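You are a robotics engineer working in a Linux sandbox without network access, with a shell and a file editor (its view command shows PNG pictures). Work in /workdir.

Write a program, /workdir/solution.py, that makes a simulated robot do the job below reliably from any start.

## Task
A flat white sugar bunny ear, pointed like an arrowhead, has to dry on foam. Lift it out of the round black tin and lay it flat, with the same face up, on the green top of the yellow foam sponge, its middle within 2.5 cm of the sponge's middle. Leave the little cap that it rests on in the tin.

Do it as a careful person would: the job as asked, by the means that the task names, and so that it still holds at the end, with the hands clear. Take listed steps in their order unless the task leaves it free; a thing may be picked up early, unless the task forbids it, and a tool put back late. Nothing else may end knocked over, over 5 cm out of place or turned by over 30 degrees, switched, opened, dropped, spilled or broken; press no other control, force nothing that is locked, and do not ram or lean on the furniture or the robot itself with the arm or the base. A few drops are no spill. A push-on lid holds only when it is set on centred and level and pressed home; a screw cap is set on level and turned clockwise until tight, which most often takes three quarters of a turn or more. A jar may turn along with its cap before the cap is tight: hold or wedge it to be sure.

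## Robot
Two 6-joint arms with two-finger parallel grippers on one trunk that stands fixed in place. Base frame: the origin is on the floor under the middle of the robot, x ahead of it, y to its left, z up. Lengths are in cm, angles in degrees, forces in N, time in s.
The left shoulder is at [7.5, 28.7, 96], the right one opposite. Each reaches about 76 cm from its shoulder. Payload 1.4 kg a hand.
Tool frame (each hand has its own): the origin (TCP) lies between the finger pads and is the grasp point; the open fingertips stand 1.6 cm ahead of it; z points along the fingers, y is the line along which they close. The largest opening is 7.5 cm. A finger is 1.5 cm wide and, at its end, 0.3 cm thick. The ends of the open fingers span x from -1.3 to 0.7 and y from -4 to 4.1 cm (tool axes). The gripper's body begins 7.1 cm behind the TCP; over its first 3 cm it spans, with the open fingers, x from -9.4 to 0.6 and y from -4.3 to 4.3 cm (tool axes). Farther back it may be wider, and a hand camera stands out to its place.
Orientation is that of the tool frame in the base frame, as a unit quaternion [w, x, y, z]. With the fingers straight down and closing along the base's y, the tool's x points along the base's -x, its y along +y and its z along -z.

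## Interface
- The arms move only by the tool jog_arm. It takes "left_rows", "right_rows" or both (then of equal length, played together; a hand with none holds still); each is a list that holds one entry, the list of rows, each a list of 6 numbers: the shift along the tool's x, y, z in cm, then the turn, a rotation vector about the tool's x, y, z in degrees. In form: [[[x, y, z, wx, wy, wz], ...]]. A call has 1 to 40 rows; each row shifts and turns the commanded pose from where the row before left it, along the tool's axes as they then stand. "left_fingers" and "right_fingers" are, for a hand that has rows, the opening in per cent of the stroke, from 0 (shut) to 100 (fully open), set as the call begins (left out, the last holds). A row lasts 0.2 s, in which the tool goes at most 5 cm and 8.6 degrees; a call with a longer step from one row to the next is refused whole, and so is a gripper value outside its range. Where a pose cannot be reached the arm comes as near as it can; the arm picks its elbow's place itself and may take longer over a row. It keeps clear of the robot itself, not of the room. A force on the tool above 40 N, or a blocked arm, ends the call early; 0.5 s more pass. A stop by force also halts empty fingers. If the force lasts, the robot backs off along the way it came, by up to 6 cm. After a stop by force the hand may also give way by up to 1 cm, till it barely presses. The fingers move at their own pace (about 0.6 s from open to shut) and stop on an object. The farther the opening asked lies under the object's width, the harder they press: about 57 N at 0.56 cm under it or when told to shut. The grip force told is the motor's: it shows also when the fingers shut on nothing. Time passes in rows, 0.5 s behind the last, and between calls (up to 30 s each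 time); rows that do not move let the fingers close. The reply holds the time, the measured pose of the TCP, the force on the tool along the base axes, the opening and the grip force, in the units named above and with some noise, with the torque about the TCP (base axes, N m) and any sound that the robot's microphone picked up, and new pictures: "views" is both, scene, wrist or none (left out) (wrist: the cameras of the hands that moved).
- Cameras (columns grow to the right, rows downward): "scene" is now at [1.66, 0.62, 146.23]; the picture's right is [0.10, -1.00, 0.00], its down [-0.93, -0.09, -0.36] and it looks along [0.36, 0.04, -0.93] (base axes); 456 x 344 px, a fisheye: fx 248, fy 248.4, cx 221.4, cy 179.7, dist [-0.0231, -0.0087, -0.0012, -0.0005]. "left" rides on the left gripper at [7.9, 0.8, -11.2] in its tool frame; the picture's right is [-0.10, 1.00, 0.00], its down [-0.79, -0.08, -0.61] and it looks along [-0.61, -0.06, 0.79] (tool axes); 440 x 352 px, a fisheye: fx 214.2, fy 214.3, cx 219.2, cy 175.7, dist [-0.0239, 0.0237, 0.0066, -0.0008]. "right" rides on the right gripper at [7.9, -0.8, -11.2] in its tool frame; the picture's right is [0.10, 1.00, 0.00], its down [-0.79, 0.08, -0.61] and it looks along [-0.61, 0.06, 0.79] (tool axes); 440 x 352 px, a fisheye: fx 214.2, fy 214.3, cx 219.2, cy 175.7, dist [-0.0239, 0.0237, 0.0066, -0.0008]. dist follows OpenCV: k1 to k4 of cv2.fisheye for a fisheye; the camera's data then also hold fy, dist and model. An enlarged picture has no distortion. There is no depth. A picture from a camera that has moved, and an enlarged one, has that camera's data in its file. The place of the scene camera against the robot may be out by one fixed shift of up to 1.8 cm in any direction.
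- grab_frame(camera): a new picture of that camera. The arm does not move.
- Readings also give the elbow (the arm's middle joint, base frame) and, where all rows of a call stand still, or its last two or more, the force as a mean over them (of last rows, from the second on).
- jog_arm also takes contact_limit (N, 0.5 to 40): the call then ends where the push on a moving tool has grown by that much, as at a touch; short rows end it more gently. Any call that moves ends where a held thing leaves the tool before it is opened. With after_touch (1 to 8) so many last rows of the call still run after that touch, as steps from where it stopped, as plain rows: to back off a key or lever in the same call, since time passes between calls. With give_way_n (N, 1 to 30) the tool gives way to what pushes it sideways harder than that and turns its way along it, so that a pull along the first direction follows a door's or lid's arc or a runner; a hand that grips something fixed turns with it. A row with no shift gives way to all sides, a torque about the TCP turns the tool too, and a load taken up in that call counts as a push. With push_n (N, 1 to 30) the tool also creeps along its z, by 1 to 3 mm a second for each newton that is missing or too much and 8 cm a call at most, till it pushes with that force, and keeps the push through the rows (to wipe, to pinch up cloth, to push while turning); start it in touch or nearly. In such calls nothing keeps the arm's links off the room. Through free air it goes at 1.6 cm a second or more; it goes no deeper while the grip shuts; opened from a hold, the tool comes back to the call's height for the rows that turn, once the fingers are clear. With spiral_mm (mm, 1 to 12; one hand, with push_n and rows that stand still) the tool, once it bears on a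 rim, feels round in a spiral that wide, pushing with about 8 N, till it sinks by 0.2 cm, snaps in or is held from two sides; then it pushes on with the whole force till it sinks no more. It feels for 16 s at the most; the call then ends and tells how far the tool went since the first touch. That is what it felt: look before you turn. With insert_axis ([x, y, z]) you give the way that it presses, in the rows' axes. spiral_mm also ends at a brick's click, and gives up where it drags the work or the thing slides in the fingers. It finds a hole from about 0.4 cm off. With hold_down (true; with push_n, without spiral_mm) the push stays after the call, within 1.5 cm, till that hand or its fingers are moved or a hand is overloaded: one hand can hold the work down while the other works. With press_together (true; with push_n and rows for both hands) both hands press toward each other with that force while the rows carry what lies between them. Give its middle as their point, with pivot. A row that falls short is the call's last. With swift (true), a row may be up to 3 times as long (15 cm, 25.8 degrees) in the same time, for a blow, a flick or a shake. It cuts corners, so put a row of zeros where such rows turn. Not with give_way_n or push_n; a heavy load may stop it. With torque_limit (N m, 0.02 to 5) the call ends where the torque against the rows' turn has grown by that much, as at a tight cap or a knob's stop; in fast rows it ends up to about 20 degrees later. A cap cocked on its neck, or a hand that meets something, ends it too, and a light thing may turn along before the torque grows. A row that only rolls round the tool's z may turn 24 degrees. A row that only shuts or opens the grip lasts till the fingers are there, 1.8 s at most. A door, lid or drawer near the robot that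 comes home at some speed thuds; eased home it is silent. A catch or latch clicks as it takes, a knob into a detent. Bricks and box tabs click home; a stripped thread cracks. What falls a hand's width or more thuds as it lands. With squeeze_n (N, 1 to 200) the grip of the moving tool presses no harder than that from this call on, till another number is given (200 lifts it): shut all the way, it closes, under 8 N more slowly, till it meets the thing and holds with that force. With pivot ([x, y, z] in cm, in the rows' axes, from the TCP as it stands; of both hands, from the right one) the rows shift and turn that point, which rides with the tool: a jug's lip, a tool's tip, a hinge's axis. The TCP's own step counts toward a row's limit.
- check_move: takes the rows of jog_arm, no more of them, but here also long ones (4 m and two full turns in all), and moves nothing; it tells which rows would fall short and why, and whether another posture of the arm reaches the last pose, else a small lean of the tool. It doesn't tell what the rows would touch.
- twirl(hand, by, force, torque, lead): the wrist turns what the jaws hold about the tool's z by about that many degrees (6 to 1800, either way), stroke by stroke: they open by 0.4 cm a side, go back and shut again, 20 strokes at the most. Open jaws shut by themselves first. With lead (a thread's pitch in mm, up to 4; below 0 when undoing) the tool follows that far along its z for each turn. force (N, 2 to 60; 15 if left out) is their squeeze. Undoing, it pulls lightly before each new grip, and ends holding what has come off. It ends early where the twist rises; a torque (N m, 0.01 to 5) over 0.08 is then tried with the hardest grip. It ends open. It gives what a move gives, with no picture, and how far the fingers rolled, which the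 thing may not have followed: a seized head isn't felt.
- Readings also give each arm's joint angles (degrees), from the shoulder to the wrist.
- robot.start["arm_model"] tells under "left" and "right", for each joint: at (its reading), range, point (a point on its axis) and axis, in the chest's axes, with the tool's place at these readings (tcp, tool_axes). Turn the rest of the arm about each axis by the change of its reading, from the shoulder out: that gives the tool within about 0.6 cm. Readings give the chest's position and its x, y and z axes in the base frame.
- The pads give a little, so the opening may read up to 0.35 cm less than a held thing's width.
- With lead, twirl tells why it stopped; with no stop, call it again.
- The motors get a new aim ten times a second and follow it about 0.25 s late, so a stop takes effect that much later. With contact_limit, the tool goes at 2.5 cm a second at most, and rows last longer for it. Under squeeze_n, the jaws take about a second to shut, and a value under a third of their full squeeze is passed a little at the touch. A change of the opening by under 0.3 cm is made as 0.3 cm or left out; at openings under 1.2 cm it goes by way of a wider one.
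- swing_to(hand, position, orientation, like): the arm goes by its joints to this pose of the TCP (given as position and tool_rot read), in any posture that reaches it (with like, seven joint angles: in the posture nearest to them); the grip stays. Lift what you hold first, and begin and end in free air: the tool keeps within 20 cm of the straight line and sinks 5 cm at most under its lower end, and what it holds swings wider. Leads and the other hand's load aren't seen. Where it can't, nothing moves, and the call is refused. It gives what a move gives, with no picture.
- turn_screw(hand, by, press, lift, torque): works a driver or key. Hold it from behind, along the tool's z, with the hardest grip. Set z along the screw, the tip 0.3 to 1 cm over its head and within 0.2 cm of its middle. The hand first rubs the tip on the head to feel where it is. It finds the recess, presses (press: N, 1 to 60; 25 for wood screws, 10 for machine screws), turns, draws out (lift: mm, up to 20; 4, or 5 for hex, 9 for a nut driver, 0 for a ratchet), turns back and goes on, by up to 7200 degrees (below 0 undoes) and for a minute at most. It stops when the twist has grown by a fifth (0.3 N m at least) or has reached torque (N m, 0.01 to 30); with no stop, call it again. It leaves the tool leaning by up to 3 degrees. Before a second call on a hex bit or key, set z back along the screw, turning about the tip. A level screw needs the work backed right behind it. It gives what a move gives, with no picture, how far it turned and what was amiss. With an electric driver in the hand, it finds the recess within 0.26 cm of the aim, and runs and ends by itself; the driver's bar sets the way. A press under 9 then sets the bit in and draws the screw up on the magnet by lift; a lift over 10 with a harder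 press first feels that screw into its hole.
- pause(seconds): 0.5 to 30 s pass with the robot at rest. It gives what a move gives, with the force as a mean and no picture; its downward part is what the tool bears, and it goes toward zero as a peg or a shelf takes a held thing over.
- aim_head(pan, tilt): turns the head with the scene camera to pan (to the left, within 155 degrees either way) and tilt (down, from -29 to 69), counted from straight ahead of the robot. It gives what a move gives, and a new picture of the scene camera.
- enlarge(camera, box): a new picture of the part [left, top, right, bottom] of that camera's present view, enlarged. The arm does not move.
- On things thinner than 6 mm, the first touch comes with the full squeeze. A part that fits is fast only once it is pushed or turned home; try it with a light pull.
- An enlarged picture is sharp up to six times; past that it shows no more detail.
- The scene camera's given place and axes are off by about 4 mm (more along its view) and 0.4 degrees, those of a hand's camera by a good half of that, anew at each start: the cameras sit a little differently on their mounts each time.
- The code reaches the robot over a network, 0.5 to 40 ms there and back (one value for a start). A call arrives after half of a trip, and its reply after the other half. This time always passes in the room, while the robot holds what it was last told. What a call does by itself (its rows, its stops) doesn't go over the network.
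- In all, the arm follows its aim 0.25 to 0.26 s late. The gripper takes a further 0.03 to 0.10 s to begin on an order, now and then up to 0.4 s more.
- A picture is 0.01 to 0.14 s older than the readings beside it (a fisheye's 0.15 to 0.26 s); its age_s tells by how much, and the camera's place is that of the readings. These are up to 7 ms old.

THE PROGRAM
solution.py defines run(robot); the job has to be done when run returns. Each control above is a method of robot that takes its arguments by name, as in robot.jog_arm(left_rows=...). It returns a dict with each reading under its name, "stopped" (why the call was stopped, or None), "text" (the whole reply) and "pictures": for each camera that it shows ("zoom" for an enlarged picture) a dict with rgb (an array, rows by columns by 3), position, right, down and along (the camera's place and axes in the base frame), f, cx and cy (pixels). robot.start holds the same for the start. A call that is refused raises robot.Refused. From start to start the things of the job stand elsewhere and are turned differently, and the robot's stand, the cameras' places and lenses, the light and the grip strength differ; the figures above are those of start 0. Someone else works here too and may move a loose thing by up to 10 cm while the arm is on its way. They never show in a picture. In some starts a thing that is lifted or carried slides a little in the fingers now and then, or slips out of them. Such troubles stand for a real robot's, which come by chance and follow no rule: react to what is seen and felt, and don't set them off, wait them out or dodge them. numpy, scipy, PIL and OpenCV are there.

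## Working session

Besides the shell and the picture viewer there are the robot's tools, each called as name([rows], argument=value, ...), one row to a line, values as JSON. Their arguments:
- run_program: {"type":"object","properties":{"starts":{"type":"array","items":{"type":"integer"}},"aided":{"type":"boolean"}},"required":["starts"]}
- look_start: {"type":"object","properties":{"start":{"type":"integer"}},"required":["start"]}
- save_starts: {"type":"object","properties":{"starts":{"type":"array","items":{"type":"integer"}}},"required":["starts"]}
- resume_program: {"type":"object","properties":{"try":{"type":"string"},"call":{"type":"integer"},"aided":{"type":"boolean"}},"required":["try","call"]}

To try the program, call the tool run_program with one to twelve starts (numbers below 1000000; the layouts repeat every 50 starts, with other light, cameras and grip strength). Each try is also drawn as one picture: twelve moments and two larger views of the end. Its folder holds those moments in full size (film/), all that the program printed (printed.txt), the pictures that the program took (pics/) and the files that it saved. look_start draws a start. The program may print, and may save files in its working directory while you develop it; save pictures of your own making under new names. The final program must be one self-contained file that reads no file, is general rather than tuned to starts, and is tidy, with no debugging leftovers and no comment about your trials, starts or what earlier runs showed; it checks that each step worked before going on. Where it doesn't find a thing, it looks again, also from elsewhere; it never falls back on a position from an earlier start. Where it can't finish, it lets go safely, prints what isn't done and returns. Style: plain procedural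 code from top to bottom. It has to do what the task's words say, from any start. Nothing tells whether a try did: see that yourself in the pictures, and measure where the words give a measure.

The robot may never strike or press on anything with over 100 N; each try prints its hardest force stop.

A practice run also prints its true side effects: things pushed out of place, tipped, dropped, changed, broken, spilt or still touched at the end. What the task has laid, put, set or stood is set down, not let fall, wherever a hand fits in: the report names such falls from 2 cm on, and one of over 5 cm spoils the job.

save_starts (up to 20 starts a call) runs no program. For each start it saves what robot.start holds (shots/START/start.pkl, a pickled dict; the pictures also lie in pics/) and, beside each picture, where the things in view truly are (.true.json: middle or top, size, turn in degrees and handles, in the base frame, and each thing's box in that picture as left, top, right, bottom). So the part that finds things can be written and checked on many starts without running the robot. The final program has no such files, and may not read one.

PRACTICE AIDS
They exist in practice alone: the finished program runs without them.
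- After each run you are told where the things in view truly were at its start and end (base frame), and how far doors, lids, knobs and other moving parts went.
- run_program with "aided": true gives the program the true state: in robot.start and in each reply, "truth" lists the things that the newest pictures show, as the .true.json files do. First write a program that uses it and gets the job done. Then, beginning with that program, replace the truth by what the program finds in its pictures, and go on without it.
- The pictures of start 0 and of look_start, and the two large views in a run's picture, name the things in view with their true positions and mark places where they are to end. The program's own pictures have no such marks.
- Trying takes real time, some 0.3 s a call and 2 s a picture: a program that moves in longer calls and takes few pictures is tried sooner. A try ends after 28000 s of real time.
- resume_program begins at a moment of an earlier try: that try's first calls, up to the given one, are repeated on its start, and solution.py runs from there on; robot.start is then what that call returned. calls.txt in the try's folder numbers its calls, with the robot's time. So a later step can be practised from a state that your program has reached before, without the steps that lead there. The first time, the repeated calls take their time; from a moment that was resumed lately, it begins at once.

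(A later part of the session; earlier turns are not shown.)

View /workdir/dev/a.png

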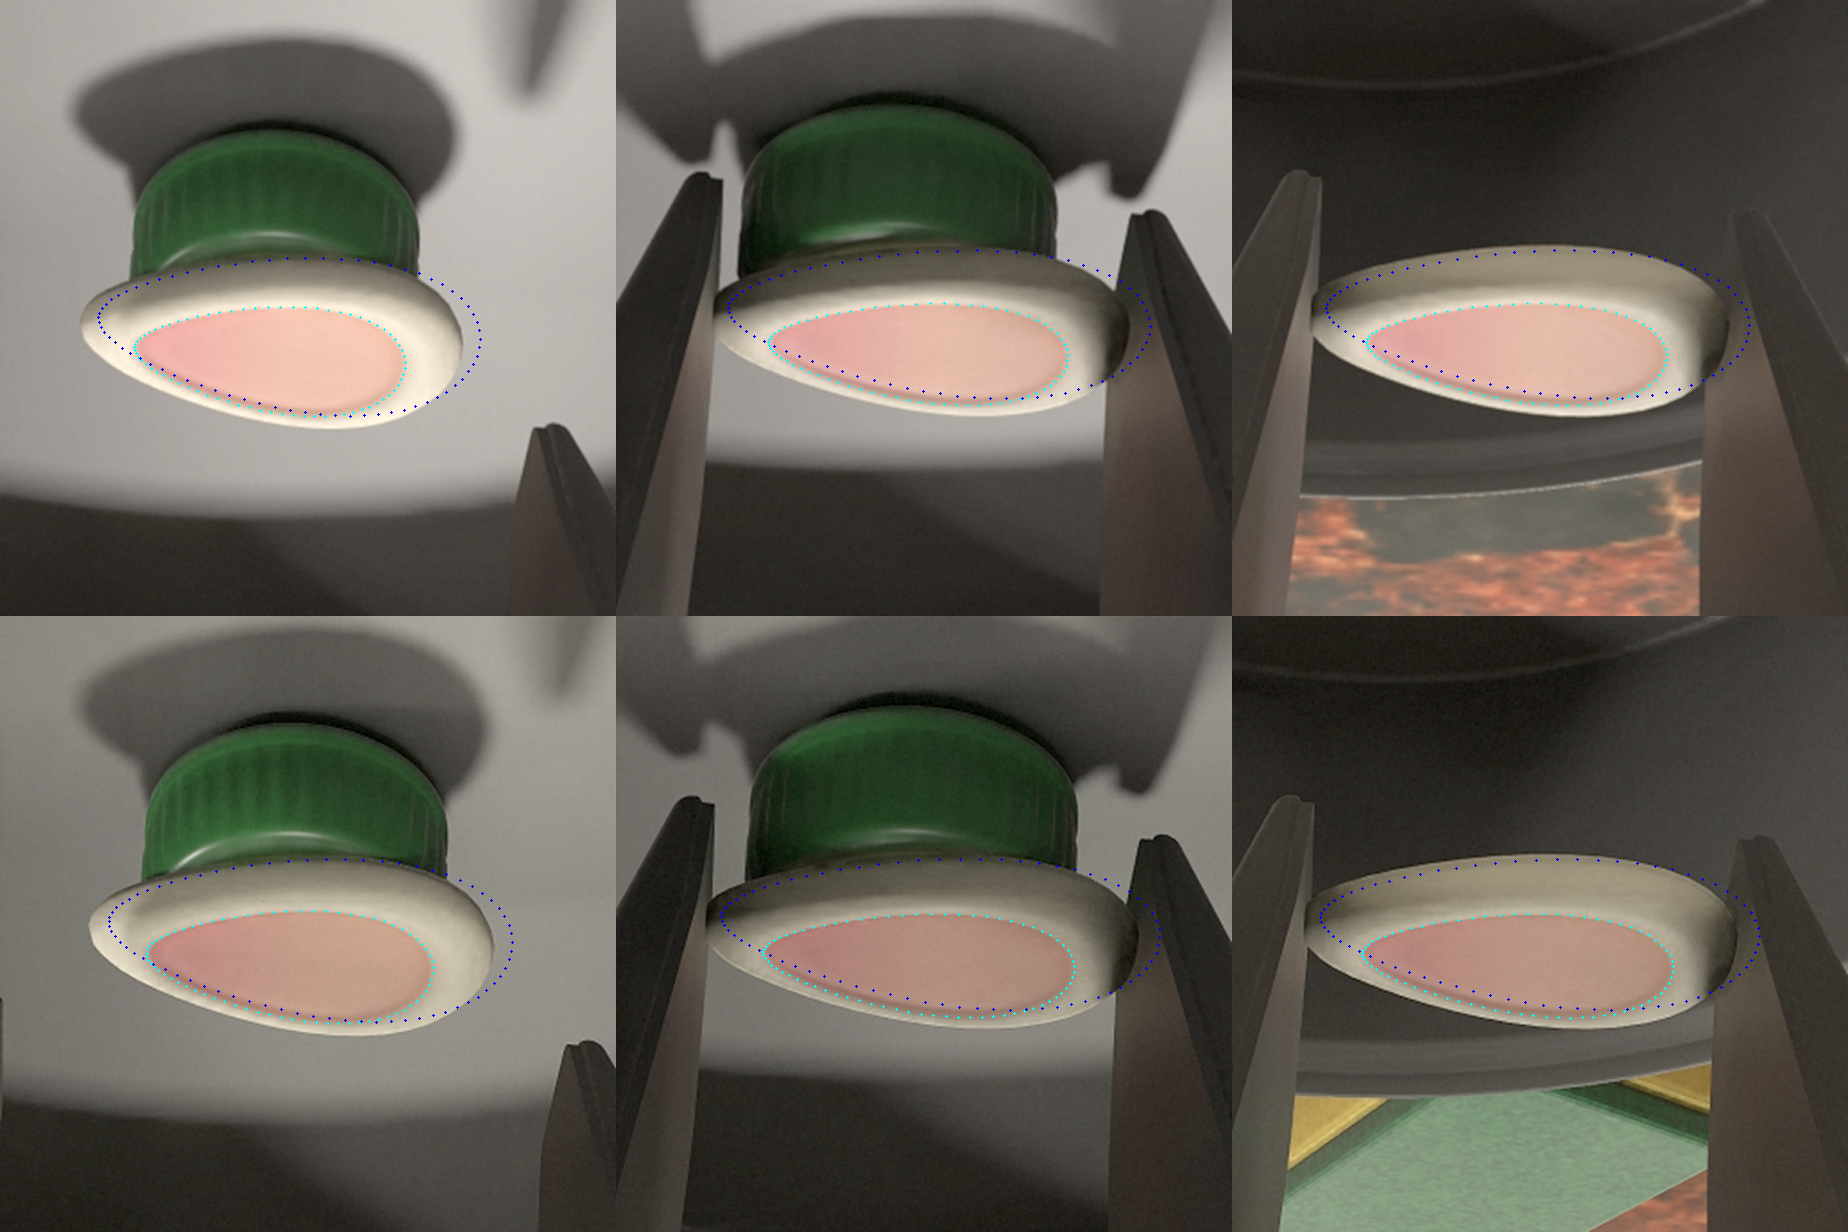

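```bash
cd /workdir; wc -l dev/main.py solution.py; sed -n 1,420p dev/main.py
```

```text
  760 dev/main.py
  789 solution.py
 1549 total
"""Lift the sugar bunny ear off its cap in the tin and lay it on the sponge.

Lengths are in cm.  Places are given in the frame of the scene camera's map of
the table top; each hand finds its true pose in that map with its own camera.
The ear's pose is the middle of its underside (x, y, z), then its yaw, nose-up
pitch and roll in radians.
"""
import cv2
import numpy as np
from scipy.ndimage import map_coordinates
from scipy.optimize import least_squares
from scipy.spatial.transform import Rotation
np.set_printoptions(suppress=True, precision=2, linewidth=200)  # DBG

# The things of the job.
TABLE_Z = 76.0
TIN_RADIUS, RIM_Z, CAP_TOP_Z = 10.4, TABLE_Z + 7.5, TABLE_Z + 1.5
SPONGE_SIZE, SPONGE_TOP_Z = (9.0, 6.0), TABLE_Z + 3.2
EAR_TAPER, WIDEST_BEHIND = 0.295, 0.46      # the ear is widest this far behind its middle
EAR_RIM = (1.75, 1.056, [0, 0, 0.1])        # outlines: half length, half width, place on the ear
PINK_INSET = (1.23, 0.737, [0.17, 0, 0.4])

# How far each part of the ear's pose may stray from the guess, per pixel of misfit.
FAR_OFF = np.array([9, 9, 0.01, 3, 0.01, 0.01])
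LYING = np.array([9, 9, 30, 3, 0.02, 0.003])
HELD = np.array([9, 9, 30, 3, 1, 0.003])

# The gripper and the arm; points are in tool axes.
STROKE, SQUEEZE = 7.5, 3.0
TIP = np.array([0.6, 0.0, 1.62])    # midway between the fingertips' corners on the camera's side
TIP_SPAN = 8.36                     # over the open fingers' backs, 0.8 cm behind their ends
HAND_BALLS = np.array(                # the hand as balls (x, y, z, radius), the camera first
    [(8.6, 0, -12.2, 2.1), (5.0, 0, -12.5, 1.2), (2.0, 0, -12.5, 1.2), (-4.4, 0, -12, 3.3)]
    + [(x, side * y, z, radius) for side in (-1, 1) for x, y, z, radius in (
        (-0.2, 2.2, 0.2, 0.7), (-1.0, 2.4, -2.3, 1.4), (-3.3, 2.6, -3.3, 1.2), (-1.3, 3.2, -5.8, 2.1),
        (-4.8, 3.2, -5.8, 2.1), (-8.3, 3.2, -6.6, 2.1), (-0.9, 2.8, -8.6, 1.6))])
SIGHT_LINE = np.linspace(TIP, [7.9, 0, -11.2], 30)[8:]
WRIST, WRIST_LINK, UPPER_ARM, FOREARM = np.array([-4.4, 0, -16.67]), 7.37, 26.4, 25.2
BEND_LIMIT, ROLL_LIMIT = 102, 118
FINGERS_DOWN = np.diag([-1.0, 1.0, -1.0])

UP = np.array([0.0, 0.0, 1.0])
CARRY_Z = RIM_Z + 3.5
MAP_CORNER, MAP_SHAPE, MAP_STEP = np.array([14.0, -56.0]), (600, 930), 0.12


# ---------------------------------------------------------------- cameras

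def camera_axes(pic):
    return np.array([pic['right'], pic['down'], pic['along']])


def project(pic, points):
    """Pixel columns and rows of points in space."""
    x, y, z = np.moveaxis((np.asarray(points) - pic['position']) @ camera_axes(pic).T, -1, 0)
    if 'dist' in pic:
        radius = np.maximum(np.hypot(x, y), 1e-9)
        angle = np.minimum(np.arctan2(radius, z), 1.5)
        scale = angle * (1 + sum(k * angle ** (2 * i + 2) for i, k in enumerate(pic['dist']))) / radius
    else:
        scale = 1 / np.maximum(z, 1e-3)
    return np.stack([pic['cx'] + pic['f'] * x * scale,
                     pic['cy'] + pic.get('fy', pic['f']) * y * scale], -1)


def on_level(pic, pixels, z):
    """Where the rays of an enlarged picture's pixels meet the level z."""
    flat = (np.asarray(pixels, float) - [pic['cx'], pic['cy']]) / pic['f']
    rays = np.concatenate([flat, np.ones_like(flat[..., :1])], -1) @ camera_axes(pic)
    return pic['position'] + rays * (z - pic['position'][2]) / np.minimum(rays[..., 2:], -1e-3)


def sample(pic, points):
    """The picture's colours at a grid of points in space; black outside the picture."""
    pixels = np.clip(project(pic, points), -9, 9999).astype(np.float32)
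    return cv2.remap(pic['rgb'], pixels[..., 0], pixels[..., 1], cv2.INTER_CUBIC)


def map_points(cells, z):
    xy = MAP_CORNER + MAP_STEP * np.asarray(cells, float)
    return np.concatenate([xy, np.full_like(xy[..., :1], z)], -1)


def map_grid(z):
    return map_points(np.stack(np.meshgrid(*map(np.arange, MAP_SHAPE)), -1), z)


def top_view(pics, z):
    """The pictures laid together on the level z, as seen from straight above."""
    points = map_grid(z)
    view, best = np.zeros(points.shape, np.uint8), np.zeros(points.shape[:2])
    for pic in pics:
        pixels = project(pic, points)
        inside = np.minimum(pixels, np.array(pic['rgb'].shape[1::-1]) - 1 - pixels).min(-1) - 1
        view[inside > best] = sample(pic, points)[inside > best]
        best = np.maximum(best, inside)
    return view


def enlarge_at(robot, camera, lens, point, half):
    """An enlarged picture about a point; lens is the camera's whole view as it now stands."""
    size = np.array(lens['rgb'].shape[1::-1])
    middle = np.clip(np.round(project(lens, point)), half, size - half)
    box = [int(v) for v in (*(middle - half), *(middle + half))]
    return robot.enlarge(camera=camera, box=box)['pictures']['zoom']


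# ---------------------------------------------------------------- finding the ear

def heading(yaw):
    return np.array([np.cos(yaw), np.sin(yaw), 0.0])


def apart(a, b):
    """The level distance between places."""
    return np.linalg.norm(a[..., :2] - b[..., :2], axis=-1)


def outline(pose, shape):
    """Points round the ear's rim or its pink inset."""
    length, width, place = shape
    t = np.linspace(0, 2 * np.pi, 72, endpoint=False)
    points = np.c_[length * np.cos(t), width * np.sin(t) * (1 - EAR_TAPER * np.cos(t)), 0 * t] + place
    return pose[:3] + Rotation.from_euler('ZYX', pose[3:] * [1, -1, 1]).apply(points)


def egg_guesses(pic, mask, shape, level):
    """Poses on a level that lay the shape over blobs of about its size, each with the blob's edge."""
    mask = cv2.morphologyEx(mask.astype(np.uint8), cv2.MORPH_OPEN, np.ones((2, 2)))
    for contour in cv2.findContours(mask, cv2.RETR_LIST, cv2.CHAIN_APPROX_NONE)[0]:
        if len(contour) < 16:
            continue
        edge = on_level(pic, contour[:, 0], level + shape[2][2])
        origin = edge.mean(0)
        ring = (edge - origin)[:, :2].astype(np.float32)
        area = cv2.contourArea(ring)
        size = np.sqrt(area / (np.pi * shape[0] * shape[1]))
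        if not 0.62 < size < 1.55 or area < 0.85 * cv2.contourArea(cv2.convexHull(ring)):
            continue
        centre, _, angle = cv2.fitEllipse(ring)
        for yaw in np.radians(angle + np.array([90, 270])):
            middle = origin + [*centre, 0] + (shape[0] * EAR_TAPER / 4 - shape[2][0]) * heading(yaw)
            yield np.array([*middle[:2], level, yaw, 0, 0]), size, edge


def pinkness(pic):
    rgb = cv2.GaussianBlur(pic['rgb'].astype(np.float32), (0, 0), 0.7)
    return (rgb[..., 0] - rgb[..., 1:].mean(-1)) / (rgb[..., 0] + 5)


def pink_edges(pic, pink, pose):
    """Pink-to-white edges near the inset at pose: their pixels, normals and which were found."""
    pixels = project(pic, outline(pose, PINK_INSET))
    along = np.roll(pixels, -1, 0) - np.roll(pixels, 1, 0)
    normals = along[:, ::-1] * [1, -1] / np.maximum(np.linalg.norm(along, axis=1), 1e-6)[:, None]
    normals *= np.sign(np.sum(normals * (pixels - pixels.mean(0))))
    reach = np.sqrt(cv2.contourArea(pixels.astype(np.float32))) * 0.085
    steps = np.linspace(-reach, reach, 41)
    lines = pixels[:, None] + steps[:, None] * normals[:, None]
    profile = map_coordinates(pink, [lines[..., 1], lines[..., 0]], order=1, mode='nearest')
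    inner, outer = profile[:, :8].mean(1), profile[:, -12:].min(1)
    outer = np.minimum(np.median(profile[:, -12:], 1), outer + 0.03)
    share = np.clip((profile - outer[:, None]) / np.maximum(inner - outer, 1e-3)[:, None], 0, 1)
    beyond = np.maximum.accumulate(share < 0.5, 1)
    last = np.clip((~beyond).sum(1), 1, 40)
    before, after = (share[np.arange(len(last)), last + k] for k in (-1, 0))
    offset = steps[last - 1] + (steps[1] - steps[0]) * np.clip(
        (before - 0.5) / np.maximum(before - after, 1e-3), 0, 1)
    green = map_coordinates(pic['rgb'][..., 1], [lines[..., 1], lines[..., 0]], order=1, output=float)
    found = (inner - outer > 0.05) & (outer < 0.27) & (green[:, 24:32].mean(1) > green[:, 9:17].mean(1))
    return pixels + offset[:, None] * normals, normals, found


def fit_inset(pic, pink, pose, leeway):
    """Fit the pink inset, each part of pose held by its leeway; gives the pose and a 0..1 score."""
    first = pose
    for _ in range(6):
        edges, normals, found = pink_edges(pic, pink, pose)
        if found.sum() < 20:
            return pose, 0.0

        def misses(trial):
            gaps = np.sum((project(pic, outline(trial, PINK_INSET)) - edges) * normals, 1)
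            return np.r_[gaps[found], (trial - first) / leeway]
        pose = least_squares(misses, pose, loss='soft_l1', f_scale=0.7).x
    cm_per_pixel = np.linalg.norm(pose[:3] - pic['position']) / pic['f']
    tight = np.abs(misses(pose)[:-6]) < max(0.7, 0.025 / cm_per_pixel)
    return pose, tight.sum() / len(found)


def ear_by_inset(pic, level, leeway, pitch=0.0):
    """The exact pose of an ear that lies pink face up near a level, or None."""
    pink = pinkness(pic)
    lit = pic['rgb'][..., 1:].min(-1) > 30
    best, best_score = None, 0.6
    for least in (0.2, 0.15, 0.25, 0.11, 0.3, 0.08):
        for pose, size, _ in egg_guesses(pic, (pink > least) & lit, PINK_INSET, level):
            pose[4] = pitch
            if leeway[2] > 0.5:
                pose[:3] = pic['position'] + (pose[:3] - pic['position']) / size
            pose, score = fit_inset(pic, pink, pose, leeway)
            if score > best_score:
                best, best_score = pose, score
        if best_score > 0.9:
            break
    return best


def ear_by_rim(pic, level):
    """The rough pose of the ear from its white shape alone, for where glare hides the pink."""
    white = cv2.GaussianBlur(pic['rgb'][..., 2], (0, 0), 0.7)
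    best, best_miss = None, 0.09
    for least in range(70, 240, 20):
        for pose, size, edge in egg_guesses(pic, white > least, EAR_RIM, level):
            rim = pose[:3] + (outline(pose, EAR_RIM) - pose[:3]) * size
            miss = apart(rim[:, None], edge[None]).min(1).mean() + 0.2 * max(0, abs(size - 1) - 0.12)
            if miss < best_miss:
                best, best_miss = pose, miss
    print('      rim', best, round(best_miss, 3)) if best is not None else None  # DBG
    return best


# ---------------------------------------------------------------- finding the rest

def greenness(pics, z):
    view = cv2.GaussianBlur(top_view(pics, z), (0, 0), 1.5).astype(np.float32)
    return (view[..., 1] - np.maximum(view[..., 0], view[..., 2])) / (view[..., 1] + 10)


def find_sponge(pics):
    """The middle of the sponge's green top, or None."""
    green = greenness(pics, SPONGE_TOP_Z)
    best, best_miss = None, 2.5
    for least in (0.12, 0.18, 0.24):
        mask = cv2.morphologyEx((green > least).astype(np.uint8), cv2.MORPH_OPEN, np.ones((5, 5)))
        for contour in cv2.findContours(mask, cv2.RETR_EXTERNAL, cv2.CHAIN_APPROX_SIMPLE)[0]:
            centre, sides, _ = cv2.minAreaRect(contour)
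            miss = np.abs(np.sort(sides)[::-1] * MAP_STEP - SPONGE_SIZE).sum()
            if miss < best_miss and cv2.contourArea(cv2.convexHull(contour)) > 0.8 * np.prod(sides):
                best, best_miss = map_points(centre, SPONGE_TOP_Z), miss
    return best


def find_tin(pics):
    """The middle of the tin's rim, or None: a circle of edges round a plain inside."""
    shade = np.log(cv2.GaussianBlur(top_view(pics, RIM_Z)[..., 0].astype(np.float32), (0, 0), 1.0) + 10)
    dx, dy = cv2.Sobel(shade, -1, 1, 0) / 8, cv2.Sobel(shade, -1, 0, 1) / 8
    strength = dx ** 2 + dy ** 2 + 0.01 ** 2
    x, y = np.meshgrid(*[np.arange(-92, 93) * MAP_STEP] * 2)
    ring = np.abs(np.hypot(x, y) - TIN_RADIUS + 0.15) < 0.25
    disc = np.hypot(x, y) < TIN_RADIUS - 1
    angle = 2 * np.arctan2(y, x)
    edged = (cv2.filter2D((dx ** 2 - dy ** 2) / strength, -1, ring * np.cos(angle) / ring.sum())
             + cv2.filter2D(2 * dx * dy / strength, -1, ring * np.sin(angle) / ring.sum()))
    plain = cv2.filter2D((strength < 0.02 ** 2).astype(np.float32), -1, disc / disc.sum())
    _, score, _, cell = cv2.minMaxLoc(edged * plain)
    print('      tin score', round(score, 2), np.sort((edged * plain)[apart(map_grid(0), map_points(cell, 0)) > 5])[-1].round(2))  # DBG
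    return map_points(cell, RIM_Z) if score > 0.3 else None


def cap_in_tin(pics, tin):
    inside = apart(map_grid(CAP_TOP_Z), tin) < TIN_RADIUS - 1
    print('      cap area', (greenness(pics, CAP_TOP_Z)[inside] > 0.12).sum() * MAP_STEP ** 2)  # DBG
    return (greenness(pics, CAP_TOP_Z)[inside] > 0.12).sum() * MAP_STEP ** 2 > 0.8


def bare_spots(view):
    """Places where the table is bare for some way round: reddish grain and nothing green or pale."""
    red, green, blue = np.moveaxis(cv2.GaussianBlur(view.astype(np.float32), (0, 0), 3), -1, 0)
    grain = red > 1.35 * green + 3
    if not grain.any():
        return []
    other = (green > 1.15 * red + 3) | (blue > 2.2 * np.median(blue[grain]))
    reach = cv2.getStructuringElement(cv2.MORPH_ELLIPSE, (75, 75))
    bare = cv2.erode((cv2.morphologyEx(grain.astype(np.uint8), cv2.MORPH_CLOSE, reach) > 0) * ~other * np.uint8(1), reach)
    return map_grid(TABLE_Z)[::16, ::16][bare[::16, ::16] > 0]


def grain_marks(view):
    points, marks = cv2.SIFT_create(contrastThreshold=0.01).detectAndCompute(view[..., 0].copy(), None)
    return np.array([point.pt for point in points]), marks


# ---------------------------------------------------------------- knowing where a hand is

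def tool_axes(yaw, tilt):
    """Fingers closing level and across the heading yaw, leant forward from straight down by tilt."""
    (cy, ct), (sy, st) = np.cos([yaw, tilt]), np.sin([yaw, tilt])
    return np.array([[-cy * ct, -sy, cy * st], [-sy * ct, cy, sy * st], [-st, 0, -ct]])


def read_pose(reply, name):
    w, x, y, z = reply[name + '_tool_rot']
    return np.array(reply[name + '_position'], float), Rotation.from_quat([x, y, z, w]).as_matrix()


def new_hand(start, name):
    """What is known of a hand; 'shift' and 'twist' lead from its read pose to its true one."""
    position, axes = read_pose(start, name)
    lens = start['pictures'][name]
    pivot, shoulder = np.array(start['arm_model'][name]['point'][:2]) + start['chest position']
    return {'name': name, 'side': 1 if name == 'left' else -1,
            'pivot': np.array([*pivot[:2], shoulder[2]]), 'shoulder_out': apart(pivot, shoulder),
            'read': (position, axes), 'aim': (position, axes), 'width': STROKE,
            'shift': np.zeros(3), 'twist': np.eye(3), 'tip': TIP, 'tip_seen': False, 'lens': lens,
            'eye': axes.T @ (lens['position'] - position), 'eye_axes': camera_axes(lens) @ axes}


def true_pose(hand):
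    """The place of the fingertips and the tool's axes."""
    position, axes = hand['read']
    axes = axes @ hand['twist']
    return position + hand['shift'] + axes @ hand['tip'], axes


def pose_to_read(hand, tip, axes):
    return tip - axes @ hand['tip'] - hand['shift'], axes @ hand['twist'].T


def placed(hand, pic):
    """A hand camera's picture with the camera's true place and axes."""
    tip, axes = true_pose(hand)
    right, down, along = hand['eye_axes'] @ axes.T
    return dict(pic, position=tip + axes @ (hand['eye'] - hand['tip']), right=right, down=down, along=along)


def take_in(hand, pic):
    """Update the hand's read pose from its picture, whose data are finer than the readings."""
    axes = Rotation.from_matrix(camera_axes(pic).T @ hand['eye_axes']).as_matrix()
    hand['read'] = pic['position'] - axes @ hand['eye'], axes
    return placed(hand, pic)


def close_up(robot, hand, point, half=36):
    return take_in(hand, enlarge_at(robot, hand['name'], placed(hand, hand['lens']), point, half))


def locate_hand(robot, hand, scene):
    """Match the table's grain to the map to learn the hand's true pose; gives the picture or None."""
    pic = robot.grab_frame(camera=hand['name'])['pictures'][hand['name']]
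    seen = take_in(hand, pic)
    cells, marks = grain_marks(top_view([seen], TABLE_Z))
    if len(cells) < 30:
        return None
    map_cells, map_marks = scene['grain']
    pairs = [(a.queryIdx, a.trainIdx) for a, b in cv2.BFMatcher().knnMatch(marks, map_marks, k=2)
             if a.distance < 0.8 * b.distance]
    if len(pairs) < 30:
        print('      NOT located', len(pairs))  # DBG
        return None
    here, there = cells[[a for a, _ in pairs]], map_cells[[b for _, b in pairs]]
    agree = cv2.findHomography(here, there, cv2.RANSAC, 3)[1].ravel() > 0
    if agree.sum() < 30:
        print('      NOT located', len(pairs), agree.sum())  # DBG
        return None
    pixels, points = project(seen, map_points(here[agree], TABLE_Z)), map_points(there[agree], TABLE_Z)

    def corrected(x):
        return dict(hand, shift=x[:3], twist=Rotation.from_rotvec(x[3:]).as_matrix())
    fit = least_squares(lambda x: (project(placed(corrected(x), pic), points) - pixels).ravel(),
                        np.r_[hand['shift'], Rotation.from_matrix(hand['twist']).as_rotvec()],
                        loss='soft_l1', f_scale=0.5)
    if np.linalg.norm(fit.x[:3]) > 5 or np.linalg.norm(fit.x[3:]) > np.radians(14):
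        print('      NOT located', fit.x)  # DBG
        return None
    hand.update(corrected(fit.x))
    print('      located', hand['name'], agree.sum(), fit.x[:3], np.degrees(fit.x[3:]), 'tip', true_pose(hand)[0])  # DBG
    return placed(hand, pic)


def see_fingertip(robot, hand, side):
    """Where one open finger shows on the tool's plane through TIP: (y of its back, z of its end)."""
    step = 0.008
    y, z = np.meshgrid(side * (STROKE / 2 + np.arange(-0.8, 1.6, step)), np.arange(3.4, -1.4, -step))
    tip, axes = true_pose(hand)
    pic = close_up(robot, hand, tip + axes @ ([TIP[0], side * STROKE / 2, 1.0] - hand['tip']))
    tip, axes = true_pose(hand)
    grey = sample(pic, tip + (np.stack([0 * y + TIP[0], y, z], -1) - hand['tip']) @ axes.T).mean(-1)
    dark, light = np.percentile(grey, [3, 70])
    count, labels, stats, _ = cv2.connectedComponentsWithStats((grey < (dark + light) / 2).astype(np.uint8))
    if count < 2 or light < 2 * dark + 20:
        return None
    finger = labels == 1 + np.argmax(stats[1:, cv2.CC_STAT_AREA])
    end = np.argmax(finger.sum(1) >= 5)
    rows = np.arange(end + round(0.3 / step), end + round(1.3 / step))
    if end < 5 or rows[-1] >= len(finger):
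        return None
    back = y[0, -1 - np.argmax(finger[rows, ::-1], 1)]
    if np.std(back - np.polyval(np.polyfit(rows, back, 1), rows)) > 0.01:
        return None
    return np.array([back.mean(), z[end, 0]])


def locate_fingertips(robot, hand):
    """Measure the fingertips' place before the hand's camera, against the bright room."""
    for yaw, tilt in ((0, 68), (25, 70), (-20, 65), (15, 80), (-10, 55)):
        if hand['tip_seen']:
            break
        move(robot, hand, np.array([44, 42 * hand['side'], 103]),
             tool_axes(np.radians(yaw) * hand['side'], np.radians(tilt)), step=4.0)
        set_fingers(robot, hand, STROKE)
        ends = [see_fingertip(robot, hand, side) for side in (-1, 1)]
        if ends[0] is not None and ends[1] is not None:
            seen = np.array([TIP[0], *(ends[0] + ends[1]) / 2])
            tip = hand['eye'] + (seen - hand['eye']) * TIP_SPAN / (ends[1][0] - ends[0][0])
            print('      tips', hand['name'], yaw, tilt, tip)  # DBG
            if np.linalg.norm(tip - TIP) < 1.4:
                hand['tip'], hand['tip_seen'] = tip, True
    return hand['tip_seen']


# ---------------------------------------------------------------- moving a hand

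def jog(robot, hand, rows, **options):
    """Play rows and let the hand come to rest; False if the call ended early."""
    name = hand['name']
    reply = robot.jog_arm(**{name + '_rows': [rows + [[0.0] * 6] * 2]}, **options)
    hand['read'], hand['width'] = read_pose(reply, name), reply[name + '_gripper_width']
    if reply['stopped'] or 'out of reach' in reply['text']:
        print('The', name, 'hand stopped early:', reply['stopped'] or 'out of reach')
```

```bash
cd /workdir; sed -n 420,760p dev/main.py
```

```text
        print('The', name, 'hand stopped early:', reply['stopped'] or 'out of reach')
        print(reply['text'][:400], 'tip', true_pose(hand)[0])  # DBG
        hand['aim'] = hand['read']
        return False
    return True


def aim_at(robot, hand, position, axes, step=3.0):
    """Shift the commanded pose along a straight line, by at most step cm a row."""
    start, now = hand['aim']
    turn = Rotation.from_matrix(now.T @ axes).as_rotvec()
    count = int(max(1, np.ceil(np.linalg.norm(position - start) / step),
                    np.ceil(np.degrees(np.linalg.norm(turn)) / (2 * step))))
    rows = []
    for _ in range(count):
        rows.append(np.r_[now.T @ (position - start) / count, np.degrees(turn) / count].tolist())
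        now = now @ Rotation.from_rotvec(turn / count).as_matrix()
    hand['aim'] = position, axes
    return all(jog(robot, hand, rows[i:i + 38]) for i in range(0, count, 38))


def move(robot, hand, tip, axes, step=3.0):
    """Send the fingertips to a pose; they stop up to a centimetre short of it."""
    return aim_at(robot, hand, *pose_to_read(hand, tip, axes), step)


def nudge(robot, hand, tip, axes, step):
    """Add what the fingertips lack of a pose to the command, which makes up for the arm's lag."""
    position, wanted = pose_to_read(hand, tip, axes)
    (read, read_axes), (aim, aim_axes) = hand['read'], hand['aim']
    return aim_at(robot, hand, aim + position - read, wanted @ read_axes.T @ aim_axes, step)


def set_fingers(robot, hand, width, squeeze=200):
    options = {hand['name'] + '_fingers': 100 * width / STROKE, 'squeeze_n': squeeze}
    return jog(robot, hand, [[0.0] * 6] * 3, **options)


def rise(robot, hand, step=2.0):
    """Bring the fingertips straight up, clear of the tin's rim."""
    tip, axes = true_pose(hand)
    return tip[2] > CARRY_Z - 1 or move(robot, hand, np.array([*tip[:2], CARRY_Z + 0.8]), axes, step)


def park(robot, hand):
    """Take the hand up and away to its side, out of the scene camera's view of the table."""
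    for _ in range(3):
        rise(robot, hand)
        if true_pose(hand)[0][2] > RIM_Z + 1 and move(
                robot, hand, np.array([27, 46 * hand['side'], 100]), tool_axes(0, np.radians(15)), 4.0):
            return


# ---------------------------------------------------------------- choosing poses

def slack(hand, tip, axes):
    """How far the arm stays from its limits at a pose; three degrees count as a centimetre."""
    position, axes = pose_to_read(hand, tip, axes)
    wrist = position + axes @ WRIST - hand['pivot']
    out = heading(np.arctan2(wrist[1], wrist[0]))
    lean = np.arctan2(axes[:, 2] @ out, -axes[2, 2])
    ahead = wrist @ out - hand['shoulder_out'] - WRIST_LINK * np.sin(lean)
    above = wrist[2] + WRIST_LINK * np.cos(lean)
    span = np.hypot(ahead, above)
    forearm = np.arctan2(above, ahead) - np.arccos(
        min(1, (span ** 2 + FOREARM ** 2 - UPPER_ARM ** 2) / (2 * span * FOREARM)))
    link = out * np.cos(lean) + UP * np.sin(lean)
    roll = np.arctan2(link @ axes[:, 1], -link @ axes[:, 0])
    return min(UPPER_ARM + FOREARM - span, span - 15, (BEND_LIMIT - 90 - np.degrees(forearm - lean)) / 3,
               (ROLL_LIMIT - abs(np.degrees(roll))) / 3)


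def to_wall(points, tin):
    return np.hypot(apart(points, tin) - TIN_RADIUS + 0.15, np.maximum(points[:, 2] - RIM_Z, 0))


def clearance(tip, axes, tin):
    """How far the hand and its camera's line of sight stay from the tin, and the camera from the table."""
    balls = tip + (HAND_BALLS[:, :3] - TIP) @ axes.T
    return min((to_wall(balls, tin) - HAND_BALLS[:, 3]).min(), balls[0, 2] - HAND_BALLS[0, 3] - TABLE_Z,
               to_wall(tip + (SIGHT_LINE - TIP) @ axes.T, tin).min() * 2)


def tightness(hand, tip, axes, tin):
    """A cost that grows as a pose, or the way up from it, nears the arm's limits or the tin."""
    reach = min(slack(hand, tip, axes), slack(hand, np.array([*tip[:2], CARRY_Z]), axes)) - 0.7
    room = clearance(tip, axes, tin) - 0.8
    return 1.5 / (reach + 0.3) + 1.5 / (room + 0.3) if reach > 0 and room > 0 else np.inf


def grip_point(ear, yaw):
    """Where the fingertips' corners go: level with the underside, by the ear's widest part."""
    return ear[:3] - WIDEST_BEHIND * heading(ear[3]) - 0.15 * heading(yaw)


def grasp_options(hand, ear, tin):
    """Ways to take the ear across its width: (cost, turn of the hand from the ear's yaw, tilt)."""
    options = []
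    for skew in (0, -15, 15, -30, 30, -45, 45):
        for turn in np.radians([skew, skew + 180]):
            for tilt in np.arange(7.5, 46, 2.5):
                yaw = ear[3] + turn
                cost = tightness(hand, grip_point(ear, yaw), tool_axes(yaw, np.radians(tilt)), tin)
                if cost < np.inf:
                    options.append((cost + ((tilt - 18) / 12) ** 2 + abs(skew) / 2, turn, np.radians(tilt)))
    return options


def lay_options(hand, spot, tin):
    """Ways to bring the ear to a spot, or a little short of it: (cost, spot, yaw, tilt)."""
    toward = np.arctan2(*(spot - hand['pivot'])[1::-1])
    options = []
    for short in (0, 0.6, 1.2):
        place = spot - short * heading(toward)
        for swing in range(-60, 61, 10):
            for tilt in np.radians(np.arange(7.5, 61, 2.5)):
                yaw = toward + np.radians(swing)
                cost = tightness(hand, place - 0.6 * heading(yaw), tool_axes(yaw, tilt), tin)
                if cost < np.inf:
                    options.append((cost + (swing / 40) ** 2 + 2 * short ** 2, place, yaw, tilt))
    return options


def best_lay(lays, grasp_tilt):
    """The cheapest way to lay an ear that was taken at grasp_tilt, and its cost; tipping it costs."""
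    costs = [lay[0] + (np.degrees(lay[3] - grasp_tilt) / 14) ** 2
             if abs(lay[3] - grasp_tilt) < np.radians(38) else np.inf for lay in lays]
    return (min(costs), lays[np.argmin(costs)]) if costs else (np.inf, None)


def best_grasp(hand, ear, spot, tin):
    """The cheapest grasp from which this hand can go on to the spot: (cost, turn, tilt)."""
    grasps, lays = grasp_options(hand, ear, tin), lay_options(hand, spot, tin)
    onward = {tilt: best_lay(lays, tilt)[0] for tilt in {grasp[2] for grasp in grasps}}
    return min([(cost + onward[tilt], turn, tilt) for cost, turn, tilt in grasps], default=(np.inf, 0, 0))


def relay_spot(hands, scene):
    """A bare spot on the table that both hands reach with ease, or None."""
    spots = [spot for spot in scene['bare'] if apart(spot, scene['tin']) > TIN_RADIUS + 6
             and apart(spot, scene['sponge']) > 11]
    return min(spots, default=None, key=lambda spot: max(apart(spot, hand['pivot']) for hand in hands)
               + 0.2 * apart(spot, scene['ear']))


def plan(hands, scene):
    """The hand and the spot for the ear's next move: the sponge, or else a stop on the way to it."""
    for spot in (scene['sponge'], relay_spot(hands, scene)):
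        if spot is not None and (spot is scene['sponge'] or apart(spot, scene['ear']) > 3):
            costs = [best_grasp(hand, scene['ear'], spot, scene['tin'])[0] for hand in hands]
            print('   plan', spot, np.array(costs))  # DBG
            if min(costs) < np.inf:
                return hands[np.argmin(costs)], spot
    return None, None


# ---------------------------------------------------------------- the steps of the job

def look_over_table(robot, pan, tilt):
    """What the scene camera shows of the table and the things; None for a thing not seen."""
    lens = robot.aim_head(pan=pan, tilt=tilt)['pictures']['scene']
    pics = [enlarge_at(robot, 'scene', lens, [48, y, TABLE_Z], 75) for y in (-27, 0, 27)]
    view = top_view(pics, TABLE_Z)
    scene = {'lens': lens, 'pics': pics, 'grain': grain_marks(view), 'bare': bare_spots(view),
             'tin': find_tin(pics), 'sponge': find_sponge(pics), 'ear': None, 'pink_up': False}
    if scene['tin'] is not None and scene['sponge'] is not None:
        find_ear(scene, pics)
    print('   scene tin', scene['tin'], 'sponge', scene['sponge'], 'ear', scene['ear'], scene['pink_up'])  # DBG
    return scene


def find_ear(scene, pics):
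    """Look for the ear in enlarged pictures and set it on the level of what it lies on."""
    for pink_up in (True, False):
        for pic in pics:
            ear = ear_by_inset(pic, CAP_TOP_Z, FAR_OFF) if pink_up else ear_by_rim(pic, CAP_TOP_Z)
            if ear is not None:
                for level, middle, radius in ((SPONGE_TOP_Z, scene['sponge'], 4.0),
                                              (CAP_TOP_Z, scene['tin'], TIN_RADIUS), (TABLE_Z, ear, 9)):
                    ear[:3] = on_level(pic, project(pic, ear[:3]), level)
                    if apart(ear, middle) < radius:
                        scene['ear'], scene['pink_up'] = ear, pink_up
                        return True
    return False


def approach(robot, hand, scene, spot):
    """Come down over the ear in stages, looking at each; gives (ear, turn, tilt) or None."""
    ear, tin = scene['ear'], scene['tin']
    _, turn, tilt = best_grasp(hand, ear, spot, tin)
    set_fingers(robot, hand, 4.0)
    for stage, height in enumerate((CARRY_Z + 2 - ear[2], CARRY_Z + 1 - ear[2], 6, 3)):
        yaw = ear[3] + turn
        if not move(robot, hand, grip_point(ear, yaw) + height * UP, tool_axes(yaw, tilt)):
            return None
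        if locate_hand(robot, hand, scene) is None and stage < 3:
            return None
        pic = close_up(robot, hand, ear[:3])
        seen = ear_by_inset(pic, ear[2], LYING)
        print('   approach', round(height, 1), seen)  # DBG
        if seen is None and stage < 3:
            seen = ear_by_rim(pic, ear[2])
        if seen is None or apart(seen, ear) > 2.5:
            print('The ear is not where it was seen.')
            return None
        turn += np.pi * round((ear[3] - seen[3]) / np.pi)
        ear = seen
        if stage == 0:
            cost, turn, tilt = best_grasp(hand, ear, spot, tin)
            print('   grasp', hand['name'], round(cost, 2), np.degrees([turn, tilt]))  # DBG
            if cost == np.inf:
                return None
    return ear, turn, tilt


def see_ear(robot, hand, ear, leeway):
    seen = ear_by_inset(close_up(robot, hand, ear[:3]), ear[2], leeway, ear[4] * (leeway is HELD))
    print('      see', seen, 'w', hand['width'], *([] if seen is None else ['tip-ear', true_pose(hand)[0] - seen[:3], 'roll', np.degrees(true_pose(hand)[1][2, 1]).round(1)]))  # DBG
    return seen if seen is not None and apart(seen, ear) < 1.5 else None


def grasp(robot, hand, ear, turn, tilt):
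    """Set the fingertips down on either side of the ear and pinch it; gives its pose or None."""
    for height in (1.0, 0.35, 0.3, 0.3, 0.3, 0.3):
        yaw, tip = ear[3] + turn, true_pose(hand)[0]
        goal = grip_point(ear, yaw) + height * UP
        if height < 0.35 and apart(goal, tip) < 0.13 and tip[2] < goal[2] + 0.12:
            break
        goal[2] = min(goal[2], tip[2])
        if not nudge(robot, hand, goal, tool_axes(yaw, tilt), 1.0):
            return None
        ear = see_ear(robot, hand, ear, LYING)
        if ear is None:
            return None
    set_fingers(robot, hand, 2.4 + 1.3 * abs(np.sin(turn)))
    for depth in (0.25, 0.25, 0.25):
        yaw = ear[3] + turn
        nudge(robot, hand, grip_point(ear, yaw) - depth * UP, tool_axes(yaw, tilt), 0.25)
        ear = see_ear(robot, hand, ear, LYING)
        if ear is None:
            return None
        if true_pose(hand)[0][2] < ear[2] + 0.06:
            break
    set_fingers(robot, hand, 0, SQUEEZE)
    ear = see_ear(robot, hand, ear, LYING)
    if not 1.85 < hand['width'] < 2.45 + 1.3 * abs(np.sin(turn)):
        print('The fingers did not close on the ear alone.')
        return None
    return ear


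def holding(hand):
    return hand['width'] > 1.2


def in_tool(hand, points):
    tip, axes = true_pose(hand)
    return (points - tip) @ axes


def lift(robot, hand, ear):
    """Raise the ear and see that it came along; gives its rim about the fingertips, or None."""
    tip, axes = true_pose(hand)
    middle = in_tool(hand, ear[:3])
    if not nudge(robot, hand, tip + 3.2 * UP, axes, 0.7) or not holding(hand):
        return None
    tip, axes = true_pose(hand)
    seen = see_ear(robot, hand, np.r_[tip + axes @ middle, ear[3:]], HELD)
    ear = np.r_[tip + axes @ middle, ear[3:]] if seen is None else seen
    rim = in_tool(hand, outline(ear, EAR_RIM) - EAR_RIM[2][2] * UP)
    return rim if rise(robot, hand, 1.5) and holding(hand) else None


def lay(robot, hand, hands, scene, spot, rim, grasp_tilt):
    """Carry the ear to the spot, following the sponge if it has moved, and set it down there."""
    heights = [None, None, 2.5, 0.9]
    for _ in range(12):
        cost, way = best_lay(lay_options(hand, spot, scene['tin']), grasp_tilt)
        if cost == np.inf:
            if spot[2] == TABLE_Z:
                return False
            spot, heights = relay_spot(hands, scene), [None, None, 2.5, 0.9]
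            if spot is None:
                return False
            continue
        _, place, yaw, tilt = way
        print('   lay', heights[0], round(cost, 2), place, np.degrees([yaw, tilt]))  # DBG
        axes = tool_axes(yaw, tilt)
        about = rim @ axes.T
        goal = place - [*about.mean(0)[:2], about[:, 2].min()]
        height = heights.pop(0)
        above = np.array([*goal[:2], CARRY_Z]) if height is None else goal + height * UP
        if not move(robot, hand, above, axes, 2.0) and not holding(hand):
            return False
        pic = locate_hand(robot, hand, scene)
        if spot[2] == SPONGE_TOP_Z:
            sponge = None if pic is None else find_sponge([pic])
            print('      sponge', sponge, 'w', hand['width'])  # DBG
            if sponge is not None and apart(sponge, spot) > 0.8:
                scene['sponge'] = spot = sponge
                heights = [None, None, 2.5, 0.9]
                rise(robot, hand)
        if not heights:
            break
    for _ in range(3):
        nudge(robot, hand, goal + 0.1 * UP, axes, 0.5)
        print('      down', true_pose(hand)[0] - goal, hand['width'])  # DBG
        if true_pose(hand)[0][2] < goal[2] + 0.25:
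            break
    close_up(robot, hand, true_pose(hand)[0])  # DBG
    set_fingers(robot, hand, 3.6)
    see_ear(robot, hand, np.r_[place, 0, 0, 0], LYING)  # DBG
    return True


def run(robot):
    hands = [new_hand(robot.start, name) for name in ('left', 'right')]
    for hand in hands:
        park(robot, hand)
    laid = False
    for attempt in range(5):
        scene = look_over_table(robot, 0, 55)
        if scene['ear'] is None:
            continue
        if apart(scene['ear'], scene['sponge']) < 2.0 and (laid or scene['pink_up']):
            print('The ear lies on the sponge.', apart(scene['ear'], scene['sponge']), cap_in_tin(scene['pics'], scene['tin']))
            return
        for hand in hands:
            locate_hand(robot, hand, scene)
        hand, spot = plan(hands, scene)
        if hand is None:
            break
        locate_fingertips(robot, hand)
        found = approach(robot, hand, scene, spot)
        ear = found and grasp(robot, hand, *found)
        rim = None if ear is None else lift(robot, hand, ear)
        laid = rim is not None and lay(robot, hand, hands, scene, spot, rim, found[2])
        if not laid:
            set_fingers(robot, hand, 3.6)
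        park(robot, hand)
    print('Not done.')
```

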